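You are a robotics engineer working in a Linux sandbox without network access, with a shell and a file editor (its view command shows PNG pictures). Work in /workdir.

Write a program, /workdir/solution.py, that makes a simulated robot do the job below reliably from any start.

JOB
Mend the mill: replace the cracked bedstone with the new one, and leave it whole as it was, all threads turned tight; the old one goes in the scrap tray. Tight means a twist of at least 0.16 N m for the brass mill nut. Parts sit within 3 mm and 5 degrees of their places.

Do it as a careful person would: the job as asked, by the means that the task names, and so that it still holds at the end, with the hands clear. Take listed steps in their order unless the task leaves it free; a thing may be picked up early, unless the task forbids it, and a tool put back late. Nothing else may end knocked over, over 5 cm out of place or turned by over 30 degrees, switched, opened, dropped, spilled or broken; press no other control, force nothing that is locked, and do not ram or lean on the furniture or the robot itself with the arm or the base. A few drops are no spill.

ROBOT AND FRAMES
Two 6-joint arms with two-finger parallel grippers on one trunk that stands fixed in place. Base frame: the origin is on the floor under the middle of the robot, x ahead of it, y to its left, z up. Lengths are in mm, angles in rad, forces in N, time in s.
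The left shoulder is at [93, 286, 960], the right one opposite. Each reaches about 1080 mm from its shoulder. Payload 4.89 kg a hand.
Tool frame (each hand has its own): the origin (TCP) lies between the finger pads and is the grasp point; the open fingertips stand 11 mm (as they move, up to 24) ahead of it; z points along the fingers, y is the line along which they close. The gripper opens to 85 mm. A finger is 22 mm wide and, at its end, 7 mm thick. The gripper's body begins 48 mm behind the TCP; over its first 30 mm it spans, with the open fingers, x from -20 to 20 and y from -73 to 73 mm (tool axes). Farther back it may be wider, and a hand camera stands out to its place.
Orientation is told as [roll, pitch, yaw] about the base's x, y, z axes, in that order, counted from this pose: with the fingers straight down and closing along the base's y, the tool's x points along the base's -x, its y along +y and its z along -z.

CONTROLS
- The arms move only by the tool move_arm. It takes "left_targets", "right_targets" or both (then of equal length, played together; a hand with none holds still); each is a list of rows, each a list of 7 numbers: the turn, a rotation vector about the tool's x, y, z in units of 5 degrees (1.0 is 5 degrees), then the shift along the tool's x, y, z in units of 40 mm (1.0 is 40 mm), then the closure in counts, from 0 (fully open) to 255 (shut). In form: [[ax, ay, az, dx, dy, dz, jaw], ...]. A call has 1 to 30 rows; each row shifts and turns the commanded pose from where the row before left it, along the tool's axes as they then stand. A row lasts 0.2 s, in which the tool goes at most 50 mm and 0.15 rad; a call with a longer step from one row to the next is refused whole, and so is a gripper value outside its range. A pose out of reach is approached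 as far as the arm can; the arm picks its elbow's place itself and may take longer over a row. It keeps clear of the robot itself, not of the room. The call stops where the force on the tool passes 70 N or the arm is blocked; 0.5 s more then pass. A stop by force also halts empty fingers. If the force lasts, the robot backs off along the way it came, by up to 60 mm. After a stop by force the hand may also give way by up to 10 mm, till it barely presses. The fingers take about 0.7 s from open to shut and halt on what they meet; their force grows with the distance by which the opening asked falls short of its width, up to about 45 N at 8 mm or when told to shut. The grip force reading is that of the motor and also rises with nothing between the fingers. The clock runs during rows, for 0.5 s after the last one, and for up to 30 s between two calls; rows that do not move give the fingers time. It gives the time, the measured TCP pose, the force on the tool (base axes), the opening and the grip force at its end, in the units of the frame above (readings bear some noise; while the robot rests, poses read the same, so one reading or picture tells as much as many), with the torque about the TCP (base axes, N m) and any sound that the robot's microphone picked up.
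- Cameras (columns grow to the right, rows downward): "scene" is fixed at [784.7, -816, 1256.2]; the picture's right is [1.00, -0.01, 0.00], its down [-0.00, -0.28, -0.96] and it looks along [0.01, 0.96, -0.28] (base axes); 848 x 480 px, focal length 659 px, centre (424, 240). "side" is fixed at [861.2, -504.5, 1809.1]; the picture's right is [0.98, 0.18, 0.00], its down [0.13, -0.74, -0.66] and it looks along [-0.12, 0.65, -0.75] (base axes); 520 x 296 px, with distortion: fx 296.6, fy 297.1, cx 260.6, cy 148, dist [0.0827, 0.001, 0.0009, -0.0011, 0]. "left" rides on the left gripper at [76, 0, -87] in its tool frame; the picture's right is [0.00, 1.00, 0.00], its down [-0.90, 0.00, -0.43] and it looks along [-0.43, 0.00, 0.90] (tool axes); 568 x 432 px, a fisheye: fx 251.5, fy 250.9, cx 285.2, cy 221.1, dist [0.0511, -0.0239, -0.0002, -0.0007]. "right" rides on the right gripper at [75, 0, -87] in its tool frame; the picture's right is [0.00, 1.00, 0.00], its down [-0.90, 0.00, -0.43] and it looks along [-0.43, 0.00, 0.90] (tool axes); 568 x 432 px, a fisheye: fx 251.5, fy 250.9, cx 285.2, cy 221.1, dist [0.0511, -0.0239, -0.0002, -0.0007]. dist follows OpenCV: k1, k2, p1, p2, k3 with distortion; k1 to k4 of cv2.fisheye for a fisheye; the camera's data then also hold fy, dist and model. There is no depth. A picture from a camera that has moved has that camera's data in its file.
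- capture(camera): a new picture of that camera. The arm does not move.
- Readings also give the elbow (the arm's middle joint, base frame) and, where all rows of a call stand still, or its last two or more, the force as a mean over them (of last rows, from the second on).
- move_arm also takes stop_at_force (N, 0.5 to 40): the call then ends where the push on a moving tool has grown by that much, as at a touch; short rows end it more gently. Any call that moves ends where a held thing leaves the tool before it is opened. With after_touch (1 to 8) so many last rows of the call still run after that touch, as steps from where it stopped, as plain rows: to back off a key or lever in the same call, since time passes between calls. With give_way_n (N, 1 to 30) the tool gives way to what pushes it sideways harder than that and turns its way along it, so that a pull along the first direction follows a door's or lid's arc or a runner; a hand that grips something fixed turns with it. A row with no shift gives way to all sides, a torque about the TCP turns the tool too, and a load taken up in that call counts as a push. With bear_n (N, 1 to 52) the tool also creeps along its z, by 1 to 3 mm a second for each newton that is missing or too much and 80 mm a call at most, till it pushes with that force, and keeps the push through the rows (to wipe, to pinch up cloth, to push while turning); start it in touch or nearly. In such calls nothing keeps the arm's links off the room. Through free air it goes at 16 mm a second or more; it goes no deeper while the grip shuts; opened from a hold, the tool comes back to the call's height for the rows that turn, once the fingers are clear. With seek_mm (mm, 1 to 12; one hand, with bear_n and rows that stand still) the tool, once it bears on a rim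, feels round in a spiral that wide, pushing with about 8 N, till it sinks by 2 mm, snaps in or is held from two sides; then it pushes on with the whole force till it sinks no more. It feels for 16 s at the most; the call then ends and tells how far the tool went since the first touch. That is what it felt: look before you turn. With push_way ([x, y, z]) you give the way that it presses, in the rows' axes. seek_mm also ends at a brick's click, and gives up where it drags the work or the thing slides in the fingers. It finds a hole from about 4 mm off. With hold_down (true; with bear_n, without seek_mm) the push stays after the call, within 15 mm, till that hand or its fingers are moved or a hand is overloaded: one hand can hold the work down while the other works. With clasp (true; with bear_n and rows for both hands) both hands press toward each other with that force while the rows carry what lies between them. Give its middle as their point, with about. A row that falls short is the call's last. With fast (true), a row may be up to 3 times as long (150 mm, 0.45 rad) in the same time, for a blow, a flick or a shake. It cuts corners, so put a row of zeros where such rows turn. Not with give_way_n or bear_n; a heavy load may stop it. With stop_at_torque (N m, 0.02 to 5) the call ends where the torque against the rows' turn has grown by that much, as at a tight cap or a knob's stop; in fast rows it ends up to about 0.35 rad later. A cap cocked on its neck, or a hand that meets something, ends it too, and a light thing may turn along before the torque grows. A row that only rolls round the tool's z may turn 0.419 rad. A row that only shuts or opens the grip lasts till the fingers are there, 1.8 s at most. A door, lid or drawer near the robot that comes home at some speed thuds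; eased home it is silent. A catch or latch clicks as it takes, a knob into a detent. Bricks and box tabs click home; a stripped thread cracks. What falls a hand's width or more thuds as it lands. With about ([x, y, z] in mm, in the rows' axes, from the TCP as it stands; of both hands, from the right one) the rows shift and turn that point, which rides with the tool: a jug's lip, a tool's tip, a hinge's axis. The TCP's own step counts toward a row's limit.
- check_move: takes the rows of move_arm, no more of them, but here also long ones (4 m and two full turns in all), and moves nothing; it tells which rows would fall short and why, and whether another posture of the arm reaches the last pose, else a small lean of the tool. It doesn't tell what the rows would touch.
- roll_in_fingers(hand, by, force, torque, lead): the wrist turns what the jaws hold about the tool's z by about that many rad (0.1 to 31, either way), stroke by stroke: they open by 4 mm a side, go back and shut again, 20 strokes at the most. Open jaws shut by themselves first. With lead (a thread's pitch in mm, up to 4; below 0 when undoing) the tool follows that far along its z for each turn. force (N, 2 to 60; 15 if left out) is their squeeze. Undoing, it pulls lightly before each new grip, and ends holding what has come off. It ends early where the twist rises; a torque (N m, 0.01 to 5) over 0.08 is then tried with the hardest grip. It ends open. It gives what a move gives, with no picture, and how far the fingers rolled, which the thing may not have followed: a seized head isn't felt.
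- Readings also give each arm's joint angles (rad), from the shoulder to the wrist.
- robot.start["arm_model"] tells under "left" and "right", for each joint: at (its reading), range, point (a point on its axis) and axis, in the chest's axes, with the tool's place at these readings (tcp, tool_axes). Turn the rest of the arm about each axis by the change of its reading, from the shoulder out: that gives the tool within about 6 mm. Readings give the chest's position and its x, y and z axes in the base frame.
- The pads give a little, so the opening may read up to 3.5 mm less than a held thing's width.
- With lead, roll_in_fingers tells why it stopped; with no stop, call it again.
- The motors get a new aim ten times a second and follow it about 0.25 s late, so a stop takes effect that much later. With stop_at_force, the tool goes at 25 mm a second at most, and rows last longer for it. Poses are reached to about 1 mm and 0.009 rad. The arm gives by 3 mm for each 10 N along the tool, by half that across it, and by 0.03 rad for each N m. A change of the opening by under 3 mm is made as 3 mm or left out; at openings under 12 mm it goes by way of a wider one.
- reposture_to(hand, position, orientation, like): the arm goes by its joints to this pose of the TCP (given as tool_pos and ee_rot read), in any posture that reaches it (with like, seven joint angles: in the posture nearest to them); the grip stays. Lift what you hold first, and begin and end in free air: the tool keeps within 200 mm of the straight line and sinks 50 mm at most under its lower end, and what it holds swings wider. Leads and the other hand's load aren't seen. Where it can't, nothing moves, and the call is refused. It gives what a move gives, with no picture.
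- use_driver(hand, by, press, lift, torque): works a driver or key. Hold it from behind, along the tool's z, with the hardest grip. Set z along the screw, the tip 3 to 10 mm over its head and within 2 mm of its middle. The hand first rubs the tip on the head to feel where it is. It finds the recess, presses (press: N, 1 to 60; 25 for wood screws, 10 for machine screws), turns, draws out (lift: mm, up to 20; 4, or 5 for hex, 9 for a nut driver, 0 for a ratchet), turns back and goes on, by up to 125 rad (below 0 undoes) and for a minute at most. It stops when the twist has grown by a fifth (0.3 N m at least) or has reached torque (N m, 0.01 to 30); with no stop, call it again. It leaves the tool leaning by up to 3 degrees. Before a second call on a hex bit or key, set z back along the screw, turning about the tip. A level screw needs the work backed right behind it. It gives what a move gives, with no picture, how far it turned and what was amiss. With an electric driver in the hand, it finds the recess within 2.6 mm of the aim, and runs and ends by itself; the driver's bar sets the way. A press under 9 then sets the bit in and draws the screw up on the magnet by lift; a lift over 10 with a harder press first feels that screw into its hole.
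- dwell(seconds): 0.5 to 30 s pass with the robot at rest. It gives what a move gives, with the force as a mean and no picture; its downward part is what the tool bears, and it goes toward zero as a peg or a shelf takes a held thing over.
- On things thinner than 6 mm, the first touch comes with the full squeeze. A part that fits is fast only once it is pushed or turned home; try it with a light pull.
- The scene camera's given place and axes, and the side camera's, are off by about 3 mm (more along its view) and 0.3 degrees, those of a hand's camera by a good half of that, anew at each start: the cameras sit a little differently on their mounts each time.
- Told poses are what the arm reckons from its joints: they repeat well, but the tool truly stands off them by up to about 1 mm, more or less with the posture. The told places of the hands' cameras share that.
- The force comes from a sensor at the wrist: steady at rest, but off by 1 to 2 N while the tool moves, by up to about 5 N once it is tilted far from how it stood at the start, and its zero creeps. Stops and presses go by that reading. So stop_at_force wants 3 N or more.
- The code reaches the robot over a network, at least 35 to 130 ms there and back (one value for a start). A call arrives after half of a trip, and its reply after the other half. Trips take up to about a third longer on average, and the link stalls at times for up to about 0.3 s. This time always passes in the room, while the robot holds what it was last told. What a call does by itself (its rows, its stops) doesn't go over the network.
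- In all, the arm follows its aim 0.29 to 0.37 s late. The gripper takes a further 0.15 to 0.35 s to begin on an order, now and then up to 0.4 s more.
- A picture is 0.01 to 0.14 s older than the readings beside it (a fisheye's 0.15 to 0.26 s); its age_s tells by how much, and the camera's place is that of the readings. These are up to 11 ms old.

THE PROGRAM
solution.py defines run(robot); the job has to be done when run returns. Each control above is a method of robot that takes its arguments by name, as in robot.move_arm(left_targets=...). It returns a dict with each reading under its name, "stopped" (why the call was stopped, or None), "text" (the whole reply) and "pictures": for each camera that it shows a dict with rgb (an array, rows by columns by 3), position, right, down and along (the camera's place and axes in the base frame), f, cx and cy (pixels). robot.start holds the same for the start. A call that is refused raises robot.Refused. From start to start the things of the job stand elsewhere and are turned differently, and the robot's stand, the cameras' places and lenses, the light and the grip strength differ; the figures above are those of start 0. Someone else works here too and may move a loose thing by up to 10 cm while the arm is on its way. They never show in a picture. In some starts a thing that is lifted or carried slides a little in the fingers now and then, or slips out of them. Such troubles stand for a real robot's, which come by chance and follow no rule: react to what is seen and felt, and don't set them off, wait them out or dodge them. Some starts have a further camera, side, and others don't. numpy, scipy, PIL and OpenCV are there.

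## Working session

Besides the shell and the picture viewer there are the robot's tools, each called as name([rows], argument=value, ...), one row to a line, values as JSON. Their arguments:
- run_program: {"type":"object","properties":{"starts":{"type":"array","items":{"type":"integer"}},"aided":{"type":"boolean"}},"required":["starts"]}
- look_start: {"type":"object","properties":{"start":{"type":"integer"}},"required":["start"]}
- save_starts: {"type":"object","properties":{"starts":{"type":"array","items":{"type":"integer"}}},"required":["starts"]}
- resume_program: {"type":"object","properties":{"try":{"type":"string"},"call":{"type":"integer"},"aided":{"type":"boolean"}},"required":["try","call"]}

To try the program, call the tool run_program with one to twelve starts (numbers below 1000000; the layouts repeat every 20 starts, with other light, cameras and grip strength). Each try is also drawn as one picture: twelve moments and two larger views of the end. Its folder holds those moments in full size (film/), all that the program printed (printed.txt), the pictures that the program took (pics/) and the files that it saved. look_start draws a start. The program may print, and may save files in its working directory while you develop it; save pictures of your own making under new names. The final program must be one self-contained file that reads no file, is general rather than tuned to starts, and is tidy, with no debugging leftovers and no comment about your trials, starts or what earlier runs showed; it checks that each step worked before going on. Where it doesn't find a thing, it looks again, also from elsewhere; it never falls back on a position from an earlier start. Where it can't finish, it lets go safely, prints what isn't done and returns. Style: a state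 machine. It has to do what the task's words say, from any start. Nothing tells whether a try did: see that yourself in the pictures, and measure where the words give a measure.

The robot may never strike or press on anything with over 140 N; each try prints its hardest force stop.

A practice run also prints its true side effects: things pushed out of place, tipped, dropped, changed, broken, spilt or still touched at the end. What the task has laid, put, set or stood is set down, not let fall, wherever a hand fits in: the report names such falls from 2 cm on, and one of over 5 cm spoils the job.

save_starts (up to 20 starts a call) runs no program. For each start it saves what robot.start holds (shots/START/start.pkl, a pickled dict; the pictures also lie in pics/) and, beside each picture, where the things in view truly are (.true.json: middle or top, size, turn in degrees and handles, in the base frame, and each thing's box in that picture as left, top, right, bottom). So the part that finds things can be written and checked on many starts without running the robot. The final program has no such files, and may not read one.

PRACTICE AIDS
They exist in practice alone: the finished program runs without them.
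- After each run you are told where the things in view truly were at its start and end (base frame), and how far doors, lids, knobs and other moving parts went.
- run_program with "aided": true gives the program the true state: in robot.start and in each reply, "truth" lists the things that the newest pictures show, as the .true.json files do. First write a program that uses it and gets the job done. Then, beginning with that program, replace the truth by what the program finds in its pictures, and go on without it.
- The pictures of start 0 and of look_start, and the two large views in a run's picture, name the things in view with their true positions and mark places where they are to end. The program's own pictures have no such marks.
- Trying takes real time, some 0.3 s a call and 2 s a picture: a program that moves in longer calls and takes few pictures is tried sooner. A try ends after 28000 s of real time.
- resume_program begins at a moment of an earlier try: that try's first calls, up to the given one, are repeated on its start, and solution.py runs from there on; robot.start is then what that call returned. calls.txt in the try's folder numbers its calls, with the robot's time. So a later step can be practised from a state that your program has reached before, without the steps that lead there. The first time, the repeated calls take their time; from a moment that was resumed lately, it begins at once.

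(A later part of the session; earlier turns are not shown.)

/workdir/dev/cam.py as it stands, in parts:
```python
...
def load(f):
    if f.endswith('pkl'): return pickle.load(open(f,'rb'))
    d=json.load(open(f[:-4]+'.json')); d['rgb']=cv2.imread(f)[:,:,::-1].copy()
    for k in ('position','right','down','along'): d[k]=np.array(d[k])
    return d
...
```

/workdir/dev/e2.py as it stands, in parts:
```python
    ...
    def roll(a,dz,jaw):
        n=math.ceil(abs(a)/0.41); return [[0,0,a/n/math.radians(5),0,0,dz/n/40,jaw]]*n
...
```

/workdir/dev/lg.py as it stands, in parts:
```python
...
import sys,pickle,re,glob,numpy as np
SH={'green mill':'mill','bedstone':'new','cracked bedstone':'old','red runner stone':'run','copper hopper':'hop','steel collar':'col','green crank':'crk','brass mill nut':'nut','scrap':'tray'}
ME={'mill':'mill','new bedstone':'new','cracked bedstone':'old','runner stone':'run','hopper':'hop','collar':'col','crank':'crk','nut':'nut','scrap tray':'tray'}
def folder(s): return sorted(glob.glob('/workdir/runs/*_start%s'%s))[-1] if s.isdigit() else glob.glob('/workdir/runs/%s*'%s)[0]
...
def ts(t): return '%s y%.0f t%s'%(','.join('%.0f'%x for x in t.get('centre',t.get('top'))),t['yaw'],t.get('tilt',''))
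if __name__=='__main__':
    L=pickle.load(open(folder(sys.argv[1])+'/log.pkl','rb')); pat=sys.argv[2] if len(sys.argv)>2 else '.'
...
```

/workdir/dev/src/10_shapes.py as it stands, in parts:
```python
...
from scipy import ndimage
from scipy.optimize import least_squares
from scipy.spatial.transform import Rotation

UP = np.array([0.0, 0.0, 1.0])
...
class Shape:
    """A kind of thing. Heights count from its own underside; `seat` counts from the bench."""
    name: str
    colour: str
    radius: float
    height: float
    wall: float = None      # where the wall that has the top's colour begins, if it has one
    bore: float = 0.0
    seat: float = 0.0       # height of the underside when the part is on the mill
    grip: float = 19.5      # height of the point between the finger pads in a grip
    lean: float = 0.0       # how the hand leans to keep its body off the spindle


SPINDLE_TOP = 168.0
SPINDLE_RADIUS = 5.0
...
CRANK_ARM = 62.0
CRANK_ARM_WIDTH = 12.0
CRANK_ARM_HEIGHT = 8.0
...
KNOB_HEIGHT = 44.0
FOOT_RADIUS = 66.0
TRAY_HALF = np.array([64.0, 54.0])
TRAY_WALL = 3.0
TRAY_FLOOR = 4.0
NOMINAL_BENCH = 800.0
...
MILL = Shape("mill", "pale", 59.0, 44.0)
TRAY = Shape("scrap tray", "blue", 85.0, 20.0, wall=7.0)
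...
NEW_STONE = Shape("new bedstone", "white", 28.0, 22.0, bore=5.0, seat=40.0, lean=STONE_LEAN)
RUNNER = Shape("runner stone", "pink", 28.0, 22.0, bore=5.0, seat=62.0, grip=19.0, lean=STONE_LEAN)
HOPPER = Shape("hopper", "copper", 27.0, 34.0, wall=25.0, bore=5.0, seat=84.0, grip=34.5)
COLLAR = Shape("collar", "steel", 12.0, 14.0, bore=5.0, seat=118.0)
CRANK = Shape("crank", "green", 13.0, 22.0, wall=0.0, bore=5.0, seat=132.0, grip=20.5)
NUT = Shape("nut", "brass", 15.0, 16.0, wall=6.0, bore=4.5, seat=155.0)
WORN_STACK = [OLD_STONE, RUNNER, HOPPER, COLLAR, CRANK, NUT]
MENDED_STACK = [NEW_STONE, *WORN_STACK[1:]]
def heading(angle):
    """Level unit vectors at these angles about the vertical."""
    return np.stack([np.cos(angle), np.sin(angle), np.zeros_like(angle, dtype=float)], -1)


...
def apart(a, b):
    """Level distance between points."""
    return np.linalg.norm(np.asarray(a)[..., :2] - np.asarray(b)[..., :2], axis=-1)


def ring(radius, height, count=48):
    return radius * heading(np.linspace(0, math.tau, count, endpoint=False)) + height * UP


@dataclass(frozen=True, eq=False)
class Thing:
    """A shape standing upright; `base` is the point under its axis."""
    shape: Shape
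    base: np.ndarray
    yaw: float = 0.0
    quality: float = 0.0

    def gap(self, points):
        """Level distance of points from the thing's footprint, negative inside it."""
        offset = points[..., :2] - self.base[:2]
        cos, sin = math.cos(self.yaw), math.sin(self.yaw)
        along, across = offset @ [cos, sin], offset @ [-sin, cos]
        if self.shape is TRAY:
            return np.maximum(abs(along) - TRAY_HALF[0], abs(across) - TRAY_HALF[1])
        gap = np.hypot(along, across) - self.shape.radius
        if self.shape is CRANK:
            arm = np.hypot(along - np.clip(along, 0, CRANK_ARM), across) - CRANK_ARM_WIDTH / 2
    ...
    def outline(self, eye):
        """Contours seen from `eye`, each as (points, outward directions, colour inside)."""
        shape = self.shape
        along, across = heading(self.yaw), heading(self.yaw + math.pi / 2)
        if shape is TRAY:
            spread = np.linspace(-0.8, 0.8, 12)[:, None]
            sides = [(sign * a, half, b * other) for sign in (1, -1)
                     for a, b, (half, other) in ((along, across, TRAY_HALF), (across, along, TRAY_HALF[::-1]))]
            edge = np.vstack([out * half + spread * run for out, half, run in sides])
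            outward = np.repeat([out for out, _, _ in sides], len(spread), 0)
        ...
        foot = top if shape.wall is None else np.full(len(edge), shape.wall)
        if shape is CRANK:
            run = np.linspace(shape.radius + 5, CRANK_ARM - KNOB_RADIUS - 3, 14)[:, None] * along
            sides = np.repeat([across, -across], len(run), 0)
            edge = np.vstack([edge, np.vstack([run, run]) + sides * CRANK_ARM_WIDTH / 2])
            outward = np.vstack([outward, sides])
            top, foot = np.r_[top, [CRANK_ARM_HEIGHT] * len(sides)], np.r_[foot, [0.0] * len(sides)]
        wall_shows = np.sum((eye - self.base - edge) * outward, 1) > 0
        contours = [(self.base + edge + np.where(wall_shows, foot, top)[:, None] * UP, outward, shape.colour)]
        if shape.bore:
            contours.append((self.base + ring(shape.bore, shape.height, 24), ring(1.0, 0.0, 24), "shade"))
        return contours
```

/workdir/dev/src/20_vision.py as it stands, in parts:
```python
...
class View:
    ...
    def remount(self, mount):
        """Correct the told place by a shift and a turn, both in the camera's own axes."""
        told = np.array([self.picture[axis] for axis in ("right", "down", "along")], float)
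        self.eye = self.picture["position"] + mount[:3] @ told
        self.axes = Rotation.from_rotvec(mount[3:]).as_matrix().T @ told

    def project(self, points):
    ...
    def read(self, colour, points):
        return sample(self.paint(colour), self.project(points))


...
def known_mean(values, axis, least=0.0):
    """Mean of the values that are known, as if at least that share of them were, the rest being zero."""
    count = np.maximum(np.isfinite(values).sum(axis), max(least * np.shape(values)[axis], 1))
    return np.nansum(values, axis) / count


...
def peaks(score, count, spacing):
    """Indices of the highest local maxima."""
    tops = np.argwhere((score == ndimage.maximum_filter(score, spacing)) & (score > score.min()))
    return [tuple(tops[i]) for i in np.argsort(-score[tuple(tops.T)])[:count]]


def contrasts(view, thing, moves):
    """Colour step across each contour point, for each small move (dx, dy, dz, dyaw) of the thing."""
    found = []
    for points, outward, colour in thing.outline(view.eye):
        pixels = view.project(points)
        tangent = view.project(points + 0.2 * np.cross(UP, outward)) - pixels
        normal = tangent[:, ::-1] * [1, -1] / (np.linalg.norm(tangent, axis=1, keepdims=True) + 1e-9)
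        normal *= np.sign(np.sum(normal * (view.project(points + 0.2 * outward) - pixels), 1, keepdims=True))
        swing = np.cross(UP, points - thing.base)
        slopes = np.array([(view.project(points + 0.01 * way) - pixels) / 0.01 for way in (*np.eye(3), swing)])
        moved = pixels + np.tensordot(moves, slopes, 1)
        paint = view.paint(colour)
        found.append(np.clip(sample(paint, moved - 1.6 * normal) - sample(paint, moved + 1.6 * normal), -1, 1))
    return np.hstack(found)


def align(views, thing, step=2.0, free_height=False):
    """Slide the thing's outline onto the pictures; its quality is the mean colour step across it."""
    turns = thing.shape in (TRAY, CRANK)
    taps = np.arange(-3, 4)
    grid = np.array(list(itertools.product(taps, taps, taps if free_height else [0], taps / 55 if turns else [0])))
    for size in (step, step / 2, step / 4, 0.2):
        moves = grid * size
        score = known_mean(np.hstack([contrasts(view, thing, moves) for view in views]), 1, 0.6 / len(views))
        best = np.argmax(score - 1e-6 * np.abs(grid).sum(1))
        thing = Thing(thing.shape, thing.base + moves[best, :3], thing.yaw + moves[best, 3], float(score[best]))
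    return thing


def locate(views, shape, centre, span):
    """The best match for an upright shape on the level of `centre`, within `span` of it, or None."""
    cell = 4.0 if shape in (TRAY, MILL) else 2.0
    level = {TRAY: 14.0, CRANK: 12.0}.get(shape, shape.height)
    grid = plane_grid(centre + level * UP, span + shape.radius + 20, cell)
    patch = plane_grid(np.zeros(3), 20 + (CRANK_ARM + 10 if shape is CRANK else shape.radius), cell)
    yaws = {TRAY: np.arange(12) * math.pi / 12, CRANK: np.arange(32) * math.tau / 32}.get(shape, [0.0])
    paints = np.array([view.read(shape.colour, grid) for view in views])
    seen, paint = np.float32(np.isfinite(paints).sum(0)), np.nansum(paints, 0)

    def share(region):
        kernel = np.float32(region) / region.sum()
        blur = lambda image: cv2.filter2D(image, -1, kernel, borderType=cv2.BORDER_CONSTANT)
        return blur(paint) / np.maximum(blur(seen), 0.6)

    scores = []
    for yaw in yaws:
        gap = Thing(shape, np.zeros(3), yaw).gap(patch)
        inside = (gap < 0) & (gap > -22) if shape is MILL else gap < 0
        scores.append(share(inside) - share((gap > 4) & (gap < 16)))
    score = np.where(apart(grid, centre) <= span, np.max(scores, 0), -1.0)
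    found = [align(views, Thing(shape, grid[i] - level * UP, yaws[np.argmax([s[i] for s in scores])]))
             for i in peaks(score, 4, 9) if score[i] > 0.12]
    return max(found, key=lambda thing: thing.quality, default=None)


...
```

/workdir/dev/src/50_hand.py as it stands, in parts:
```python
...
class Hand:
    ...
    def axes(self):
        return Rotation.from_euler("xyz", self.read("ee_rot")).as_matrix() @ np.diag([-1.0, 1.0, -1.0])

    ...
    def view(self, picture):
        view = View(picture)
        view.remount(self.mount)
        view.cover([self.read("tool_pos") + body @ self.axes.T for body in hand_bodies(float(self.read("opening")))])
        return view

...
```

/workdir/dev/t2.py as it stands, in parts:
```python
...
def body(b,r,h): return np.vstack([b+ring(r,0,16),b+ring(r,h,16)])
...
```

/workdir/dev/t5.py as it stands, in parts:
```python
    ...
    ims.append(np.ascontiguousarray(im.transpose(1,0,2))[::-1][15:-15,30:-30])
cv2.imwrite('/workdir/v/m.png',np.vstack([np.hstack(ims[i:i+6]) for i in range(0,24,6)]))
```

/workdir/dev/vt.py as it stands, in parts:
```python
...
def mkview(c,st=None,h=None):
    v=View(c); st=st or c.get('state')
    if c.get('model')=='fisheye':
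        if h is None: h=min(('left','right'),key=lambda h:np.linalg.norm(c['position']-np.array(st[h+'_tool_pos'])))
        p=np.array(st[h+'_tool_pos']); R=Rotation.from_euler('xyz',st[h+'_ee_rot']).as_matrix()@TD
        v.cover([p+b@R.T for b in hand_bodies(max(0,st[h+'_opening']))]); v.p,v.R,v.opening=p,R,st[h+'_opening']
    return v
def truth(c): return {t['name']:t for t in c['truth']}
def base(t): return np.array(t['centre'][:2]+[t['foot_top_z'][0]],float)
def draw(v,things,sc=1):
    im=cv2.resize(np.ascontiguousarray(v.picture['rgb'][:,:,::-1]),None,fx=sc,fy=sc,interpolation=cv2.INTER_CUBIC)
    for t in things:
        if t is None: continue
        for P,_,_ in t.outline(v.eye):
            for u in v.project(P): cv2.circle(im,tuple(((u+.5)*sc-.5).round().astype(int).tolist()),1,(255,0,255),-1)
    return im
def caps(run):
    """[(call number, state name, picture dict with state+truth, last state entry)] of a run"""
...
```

```bash
cd /workdir/dev && cat > t7.py <<'EOF'
from vt import *
NM={'new bedstone':'bedstone','cracked bedstone':'cracked bedstone','runner stone':'red runner stone','hopper':'copper hopper','collar':'steel collar','crank':'green crank','nut':'brass mill nut'}
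def drops(prefix='007'):
    out=[]
    for r in sorted(glob.glob('/workdir/runs/%s_*'%prefix)):
        C,L=caps(r.split('/')[-1]); groups={}
        for n,s,c,se in C:
            if s=='drop': groups.setdefault(id(se),(se,[]))[1].append(c)
        for se,cs in groups.values():
            name=se['errand'][1]; t=truth(cs[min(3,len(cs)-1)]).get(NM[name])
            if len(cs)>=4 and t: out.append(dict(run=r[-2:],name=name,t=t,cs=cs[:4],mount=se['mounts'][se['hand']],se=se))
    return out
if __name__=='__main__':
    D=drops(); pickle.dump(D,open('drops.pkl','wb')); print(len(D)); print(D[1]['t'])
    rows=[]
    want=[('runner stone',0),('runner stone',180),('runner stone',90),('cracked bedstone',0),('cracked bedstone',180),('collar',0),('collar',180),('nut',0),('nut',180),('nut',90),('hopper',0),('hopper',66),('hopper',180),('crank',86)]
    for nm,tl in want:
        d=[d for d in D if d['name']==nm and abs(d['t']['tilt']-tl)<2][-1]; ims=[]
        for c in d['cs'][1:3]:
            v=mkview(c,h=c['hand']); u=v.project(np.array(d['t']['centre'],float)).round().astype(int); w=50 if nm=='crank' else 34
            im=cv2.resize(np.ascontiguousarray(c['rgb'][u[1]-w:u[1]+w,u[0]-w:u[0]+w,::-1]),(204,204),interpolation=cv2.INTER_CUBIC); cv2.putText(im,'%s %d'%(nm[:6],tl),(3,14),0,.5,(0,255,255),1); ims.append(im)
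        rows.append(np.vstack(ims))
    cv2.imwrite('/workdir/v/m.png',np.vstack([np.hstack(rows[:7]),np.hstack(rows[7:])]))
EOF
python3 t7.py; python3 lg.py 007_start53 'drop' 0 72 | cut -c1-150 | tail -12
```

```text
57
{'name': 'green crank', 'centre': [952.0, 192.0, 812.0], 'size': [87.0, 26.0, 44.0], 'yaw': -38.0, 'tilt': 86, 'foot_top_z': [794.0, 830.0]}
```

View /workdir/v/m.png

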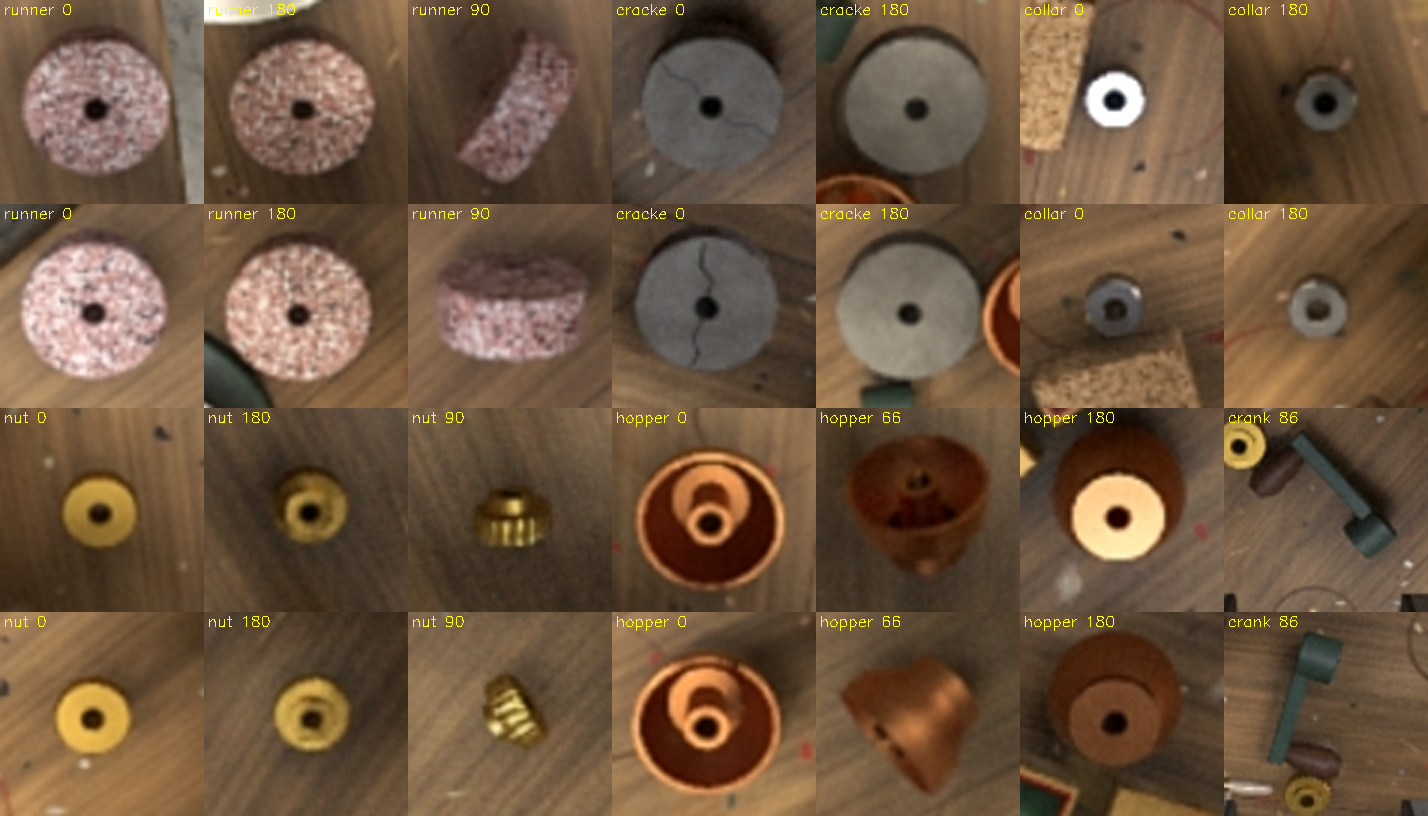

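```bash
cd /workdir/dev && cp -r src src_old1 && python3 - <<'EOF'
s=open('src/10_shapes.py').read()
s=s.replace('''from scipy.optimize import least_squares
''','''from scipy.optimize import least_squares
from scipy.spatial import ConvexHull
''')
s=s.replace('''    lean: float = 0.0       # how the hand leans to keep its body off the spindle
''','''    lean: float = 0.0       # how the hand leans to keep its body off the spindle
    waist: float = 11.0     # height at which it is taken to set it on its feet
    rests: tuple = (90,)    # tilts, in degrees, at which it can come to lie and look different
''')
s=s.replace('''HOPPER = Shape("hopper", "copper", 27.0, 34.0, wall=25.0, bore=5.0, seat=84.0, grip=34.5)
COLLAR = Shape("collar", "steel", 12.0, 14.0, bore=5.0, seat=118.0)
CRANK = Shape("crank", "green", 13.0, 22.0, wall=0.0, bore=5.0, seat=132.0, grip=20.5)
NUT = Shape("nut", "brass", 15.0, 16.0, wall=6.0, bore=4.5, seat=155.0)
''','''HOPPER = Shape("hopper", "copper", 27.0, 34.0, wall=25.0, bore=5.0, seat=84.0, grip=34.5, waist=30.0, rests=(66, 180))
COLLAR = Shape("collar", "steel", 12.0, 14.0, bore=5.0, seat=118.0, waist=7.0)
CRANK = Shape("crank", "green", 13.0, 22.0, wall=0.0, bore=5.0, seat=132.0, grip=20.5, waist=29.0, rests=(86, -86))
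NUT = Shape("nut", "brass", 15.0, 16.0, wall=6.0, bore=4.5, seat=155.0, rests=(90, 180))
''')
s=s.replace('''    quality: float = 0.0

    def gap''','''    quality: float = 0.0
    tilt: float = 0.0

    def gap''')
s=s.replace('''"""Contours seen from `eye`, each as (points, outward directions, colour inside)."""''','''"""Contours seen from `eye`, each as (points, directions with the inside on their left, colour inside)."""''')
s=s.replace('''        contours = [(self.base + edge + np.where(wall_shows, foot, top)[:, None] * UP, outward, shape.colour)]
        if shape.bore:
            contours.append((self.base + ring(shape.bore, shape.height, 24), ring(1.0, 0.0, 24), "shade"))
        return contours
''','''        edge = self.base + edge + np.where(wall_shows, foot, top)[:, None] * UP
        contours = [(edge, np.cross(UP, outward), shape.colour)]
        if shape.bore:
            contours.append((*contour(self.base + ring(shape.bore, shape.height, 24), eye, 24), "shade"))
        return contours


def solids(shape):
    """Convex pieces of a part that have its colour, each as points on it, in the part's own axes."""
    def turned(*rings):
        return np.vstack([ring(radius, height, 24) for radius, height in rings])

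    top = shape.radius, shape.height
    if shape is HOPPER:
        return [turned((HOPPER_FOOT, 0.0), (shape.radius, shape.wall), top)]
    if shape is NUT:
        return [turned((NUT_BOSS, 0.0), (shape.radius, shape.wall), top)]
    pieces = [turned((shape.radius, 0.0), top)]
    if shape is CRANK:
        half = CRANK_ARM_WIDTH / 2
        pieces.append(np.array([*itertools.product((0.0, CRANK_ARM + half), (-half, half), (0.0, CRANK_ARM_HEIGHT))]))
    return pieces


class Fallen(Thing):
    """A part after a fall, tipped by `tilt` about its own x axis; `base` is the point under its waist."""

    def placed(self, points):
        """Points in the part's own axes, in the base frame."""
        turn = Rotation.from_euler("xz", [self.tilt, self.yaw])
        turned = turn.apply(np.vstack([points, *solids(self.shape)]) - self.shape.waist * UP)
        return self.base + turned[:len(points)] - turned[len(points):, 2].min() * UP

    def outline(self, eye):
        shape = self.shape
        contours = [(*contour(self.placed(piece), eye, 40), shape.colour) for piece in solids(shape)]
        foot, top = self.placed(np.outer([0.0, shape.height], UP))
        facing = (top - foot) @ (eye - top) / (shape.height * np.linalg.norm(eye - top))
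        if abs(facing) > 0.5:
            bore = ring(shape.bore, shape.height if facing > 0 else 0.0, 12)
            contours.append((*contour(self.placed(bore), eye, 12), "shade"))
        return contours
''')
s=s.replace('''@dataclass(frozen=True, eq=False)
class Thing:''','''def contour(body, eye, count):
    """Evenly spread points round a convex body as it is seen from above, and the contour's direction at each."""
    flat = (body - eye)[:, :2] / (eye - body)[:, 2:]
    corners = ConvexHull(flat).vertices
    loop = np.r_[corners, corners[0]]
    length = np.r_[0, np.cumsum(np.linalg.norm(np.diff(flat[loop], axis=0), axis=1))]
    marks = np.linspace(0, length[-1], count, endpoint=False)
    points = np.column_stack([np.interp(marks, length, values) for values in body[loop].T])
    return points, np.roll(points, -1, 0) - np.roll(points, 1, 0)


@dataclass(frozen=True, eq=False)
class Thing:''')
s=s.replace('''FOOT_RADIUS = 66.0
''','''FOOT_RADIUS = 66.0
HOPPER_FOOT = 16.0
NUT_BOSS = 8.0
''')
open('src/10_shapes.py','w').write(s)

s=open('src/20_vision.py').read()
s=s.replace('''    for points, outward, colour in thing.outline(view.eye):
        pixels = view.project(points)
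        tangent = view.project(points + 0.2 * np.cross(UP, outward)) - pixels
        normal = tangent[:, ::-1] * [1, -1] / (np.linalg.norm(tangent, axis=1, keepdims=True) + 1e-9)
        normal *= np.sign(np.sum(normal * (view.project(points + 0.2 * outward) - pixels), 1, keepdims=True))
''','''    for points, directions, colour in thing.outline(view.eye):
        pixels = view.project(points)
        tangent = view.project(points + 0.1 * directions) - pixels
        normal = tangent[:, ::-1] * [-1, 1] / (np.linalg.norm(tangent, axis=1, keepdims=True) + 1e-9)
''')
a=s.index('def align'); b=s.index('def locate')
s=s[:a]+'''def best_move(views, thing, moves):
    """The thing after that move which fits the pictures best; its quality is the mean colour step on its outline."""
    score = known_mean(np.hstack([contrasts(view, thing, moves) for view in views]), 1, 0.6 / len(views))
    best = np.argmax(score - 1e-6 * np.abs(moves).sum(1))
    return replace(thing, base=thing.base + moves[best, :3], yaw=thing.yaw + moves[best, 3], quality=float(score[best]))


def align(views, thing, step=2.0, free_height=False):
    """Slide the thing's outline onto the pictures."""
    taps = np.arange(-3, 4)
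    turns = taps / 55 if thing.shape in (TRAY, CRANK) else taps / 30 if thing.tilt % math.pi else [0]
    grid = np.array(list(itertools.product(taps, taps, taps if free_height else [0], turns)))
    for size in (step, step / 2, step / 4, 0.2):
        thing = best_move(views, thing, grid * size)
    return thing


'''+s[b:]
s=s.replace('''def locate(views, shape, centre, span):
    """The best match for an upright shape on the level of `centre`, within `span` of it, or None."""
''','''def spots(views, shape, centre, span):
    """Upright shapes on the level of `centre`, within `span` of it, where the pictures have such patches of colour."""
''')
s=s.replace('''    found = [align(views, Thing(shape, grid[i] - level * UP, yaws[np.argmax([s[i] for s in scores])]))
             for i in peaks(score, 4, 9) if score[i] > 0.12]
    return max(found, key=lambda thing: thing.quality, default=None)
''','''    return [Thing(shape, grid[i] - level * UP, yaws[np.argmax([s[i] for s in scores])])
            for i in peaks(score, 4, 9) if score[i] > 0.12]


def best_of(things):
    return max(things, key=lambda thing: thing.quality, default=None)


def locate(views, shape, centre, span):
    """The best match for an upright shape, or None."""
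    return best_of(align(views, spot) for spot in spots(views, shape, centre, span))


def locate_fallen(views, shape, centre, span):
    """The best match for a part that may lie in any way, or None."""
    taps = np.arange(-15.0, 16.0, 2.5)
    shifts = np.array(list(itertools.product(taps, taps, [0], [0])))
    found = []
    for spot, tilt in itertools.product(spots(views, shape, centre, span), np.radians([0, *shape.rests])):
        if shape is CRANK:
            yaws = spot.yaw + np.linspace(-0.3, 0.3, 5)
        else:
            yaws = np.arange(20) * math.tau / 20 if tilt % math.pi else [0.0]
        lies = [Fallen(shape, spot.base, yaw, tilt=tilt) for yaw in yaws]
        lies = [replace(lie, base=2 * lie.base - lie.placed([shape.height / 2 * UP])[0] * [1, 1, 0] - lie.base[2] * UP) for lie in lies]
        found.append(align(views, best_of(best_move(views, lie, shifts) for lie in lies), step=1.0))
    return found
''')
open('src/20_vision.py','w').write(s)
EOF
cat > t8.py <<'EOF'
from vt import *
SH={s.name:s for s in [MILL,TRAY,NEW_STONE,*WORN_STACK]}
D=pickle.load(open('drops.pkl','rb')); ims=[]
sel=sys.argv[1] if len(sys.argv)>1 else ''
for d in sorted(D,key=lambda d:(d['name'],d['t']['tilt'])):
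    sh=SH[d['name']]
    if sel not in d['name']: continue
    vs=[mkview(c,h=c['hand']) for c in d['cs']]
    for v in vs: v.remount(d['mount'])
    c=np.r_[d['t']['centre'][:2],d['se']['things']['mill'][0][2]]
    t0=time.time(); F=locate_fallen(vs[1:],sh,c-(31*heading(np.radians(d['t']['yaw'])) if sh is CRANK else 0),25); t1=time.time()-t0
    b=best_of(F)
    if b is None: print(d['run'],d['name'][:6],d['t']['tilt'],'NONE'); continue
    q={}
    for f in F: k=round(math.degrees(f.tilt)); q[k]=max(q.get(k,0),f.quality)
    mid=b.placed([np.array([31,0,22.]) if sh is CRANK else sh.height/2*UP])[0]
    F1=best_of(locate_fallen(vs[:1],sh,c+[30,30,0],200)); 
    ok=abs(abs(math.degrees(b.tilt))-d['t']['tilt'])<20 or (d['t']['tilt']==180 and 180 not in sh.rests and b.tilt==0)
    print(d['run'],d['name'][:6],d['t']['tilt'],'' if ok else 'WRONG',' '.join('%d:%.2f'%kv for kv in q.items()),'err',mid-d['t']['centre'],'far %.0f q%.2f'%(apart(F1.base,b.base),F1.quality) if F1 else 'far none','%.1fs'%t1)
    if d['t']['tilt'] and len(ims)<32:
        v=vs[2]; u=v.project(mid).round().astype(int)*3; w=140 if sh is CRANK else 100
        ims.append(cv2.resize(draw(v,[b],3)[u[1]-w:u[1]+w,u[0]-w:u[0]+w],(180,180)))
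while len(ims)%8: ims.append(ims[0]*0)
cv2.imwrite('/workdir/v/m.png',np.vstack([np.hstack(ims[i:i+8]) for i in range(0,len(ims),8)]))
EOF
python3 t8.py
```

```text
55 collar 0  0:0.62 90:0.53 err [-0.5 -0.2  0.4] far 201 q0.49 0.1s
56 collar 0  0:0.65 90:0.57 err [-0.7 -0.1 -0. ] far 0 q0.49 0.1s
58 collar 0  0:0.57 90:0.49 err [-0.2  0.7 -0.1] far 2 q0.73 0.1s
61 collar 0  0:0.69 90:0.58 err [-1.5 -1.2 -0.3] far 1 q0.65 0.1s
63 collar 0  0:0.61 90:0.51 err [ 0.8 -0.7 -0.4] far 1 q0.88 0.1s
54 collar 180  0:0.67 90:0.58 err [ 0.  -1.  -0.3] far 1 q0.85 0.1s
59 collar 180  0:0.63 90:0.54 err [-0.5 -0.5 -0.2] far 1 q0.81 0.1s
60 collar 180  0:0.62 90:0.50 err [-0.2 -0.5 -0.4] far 0 q0.65 0.1s
62 collar 180  0:0.65 90:0.61 err [-0.5 -2.   0.1] far 2 q0.88 0.1s
55 cracke 0  0:0.58 90:0.22 err [-1.   0.   0.4] far 1 q0.56 0.1s
56 cracke 0  0:0.49 90:0.25 err [-0.5  1.6 -0. ] far 3 q0.72 0.1s
58 cracke 0  0:0.65 90:0.25 err [-0.8 -0.8 -0.1] far 1 q0.77 0.1s
60 cracke 0  0:0.72 90:0.30 err [ 0.8  1.  -0.4] far 2 q0.73 0.1s
61 cracke 0  0:0.64 90:0.25 err [-1.5  0.  -0.3] far 1 q0.58 0.1s
63 cracke 0  0:0.67 90:0.25 err [-0.8 -0.5 -0.4] far 2 q0.62 0.1s
54 cracke 180  0:0.63 90:0.26 err [ 0.  -1.2 -0.3] far 0 q0.67 0.1s
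59 cracke 180  0:0.49 90:0.20 err [ 0.3 -1.2 -0.2] far 2 q0.45 0.1s
62 cracke 180  0:0.58 90:0.25 err [-0.2 -1.5  0.1] far 1 q0.62 0.1s
56 crank 0  0:0.55 86:0.34 -86:0.34 err [ 0.5  0.8 -0. ] far 1 q0.60 0.3s
59 crank 0  0:0.52 86:0.29 -86:0.29 err [ 0.5 -1.1 -0.2] far 1 q0.59 0.3s
64 crank 68  0:0.34 86:0.52 -86:0.34 err [ 1.3  0.6 -3.8] far 171 q0.49 0.3s
54 crank 86  0:0.32 86:0.38 -86:0.56 err [ 1.3 -1.6  2.2] far 1 q0.69 0.3s
55 crank 86  0:0.32 86:0.55 -86:0.37 err [-0.2 -0.8  2.9] far 1 q0.72 0.4s
57 crank 86  0:0.32 86:0.37 -86:0.54 err [-0.8  0.4  2.1] far 81 q0.50 0.5s
58 crank 86  0:0.32 86:0.39 -86:0.58 err [-1.3 -1.3  2.4] far 0 q0.69 0.4s
60 crank 86  0:0.33 86:0.39 -86:0.58 err [-0.8  1.3  2.1] far 1 q0.72 0.4s
61 crank 86  0:0.33 86:0.55 -86:0.37 err [-0.4  1.5  2.2] far 148 q0.43 0.4s
62 crank 86  0:0.30 86:0.54 -86:0.37 err [ 1.7 -1.7  2.6] far 174 q0.46 0.4s
63 crank 86  0:0.32 86:0.38 -86:0.56 err [ 0.7 -0.1  2.1] far 0 q0.68 0.4s
55 hopper 0  0:0.53 66:0.39 180:0.33 err [-0.2  0.3  0.4] far 1 q0.70 0.1s
62 hopper 0  0:0.44 66:0.37 180:0.34 err [-0.5 -1.1  0.1] far 2 q0.62 0.1s
58 hopper 66  0:0.27 66:0.67 180:0.22 err [-0.5 -1.6 -0.5] far 1 q0.60 0.1s
61 hopper 66  0:0.24 66:0.68 180:0.22 err [-1.1  0.2 -1.7] far 1 q0.66 0.1s
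60 hopper 160 WRONG 0:0.32 66:0.31 180:0.31 err [ 0.5  5.2 -8.4] far 9 q0.58 0.1s
54 hopper 163  0:0.30 66:0.32 180:0.33 err [-1.8 -4.3 -7.3] far 8 q0.56 0.1s
59 hopper 163 WRONG 0:0.31 66:0.30 180:0.30 err [-4.2  0.5 -7.2] far 2 q0.57 0.1s
56 hopper 180  0:0.33 66:0.25 180:0.74 err [-0.5  0.8 -0. ] far 1 q0.75 0.1s
63 hopper 180  0:0.34 66:0.28 180:0.75 err [ 0.  -0.8 -0.4] far 0 q0.80 0.1s
55 nut 0  0:0.82 90:0.47 180:0.70 err [-0.5  0.4  0.4] far 0 q0.81 0.1s
57 nut 0  0:0.77 90:0.41 180:0.69 err [ 0.   2.4 -0.4] far 1 q0.81 0.1s
58 nut 0  0:0.69 90:0.41 180:0.58 err [-0.2 -0.7 -0.1] far 1 q0.66 0.1s
59 nut 0  0:0.79 90:0.43 180:0.70 err [-0.5 -0.5 -0.2] far 250 q0.40 0.1s
61 nut 0  0:0.75 90:0.47 180:0.64 err [-0.3  0.  -0.3] far 1 q0.81 0.1s
62 nut 0  0:0.80 90:0.47 180:0.65 err [-0.5 -1.   0.1] far 0 q0.56 0.1s
56 nut 90  0:0.32 90:0.81 180:0.23 err [-0.3  0.  -0. ] far 176 q0.55 0.1s
54 nut 180  0:0.72 90:0.37 180:0.81 err [ 0.  -0.2 -0.3] far 0 q0.74 0.1s
60 nut 180  0:0.66 90:0.34 180:0.79 err [-0.5  0.2 -0.4] far 1 q0.83 0.1s
63 nut 180  0:0.67 90:0.36 180:0.81 err [-0.5 -1.2 -0.4] far 1 q0.88 0.1s
64 nut 180  0:0.77 90:0.41 180:0.86 err [ 0.5  0.  -0.3] far 0 q0.82 0.1s
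54 runner 0  0:0.65 90:0.27 err [-0.3 -1.5 -0.3] far 2 q0.69 0.1s
58 runner 0  0:0.70 90:0.27 err [ 0.  -1.  -0.1] far 1 q0.77 0.1s
59 runner 0  0:0.67 90:0.28 err [-0.5 -0.8 -0.2] far 0 q0.64 0.1s
60 runner 90  0:0.15 90:0.47 err [-1.2 -0.3 -0.4] far 1 q0.41 0.1s
55 runner 180  0:0.65 90:0.29 err [ 0.  -0.5  0.4] far 0 q0.63 0.1s
56 runner 180  0:0.66 90:0.27 err [-0.8  0.5 -0. ] far 0 q0.76 0.1s
61 runner 180  0:0.69 90:0.27 err [-1.5 -1.2 -0.3] far 1 q0.81 0.1s
62 runner 180  0:0.61 90:0.27 err [ 0.  -1.7  0.1] far 1 q0.46 0.1s
```

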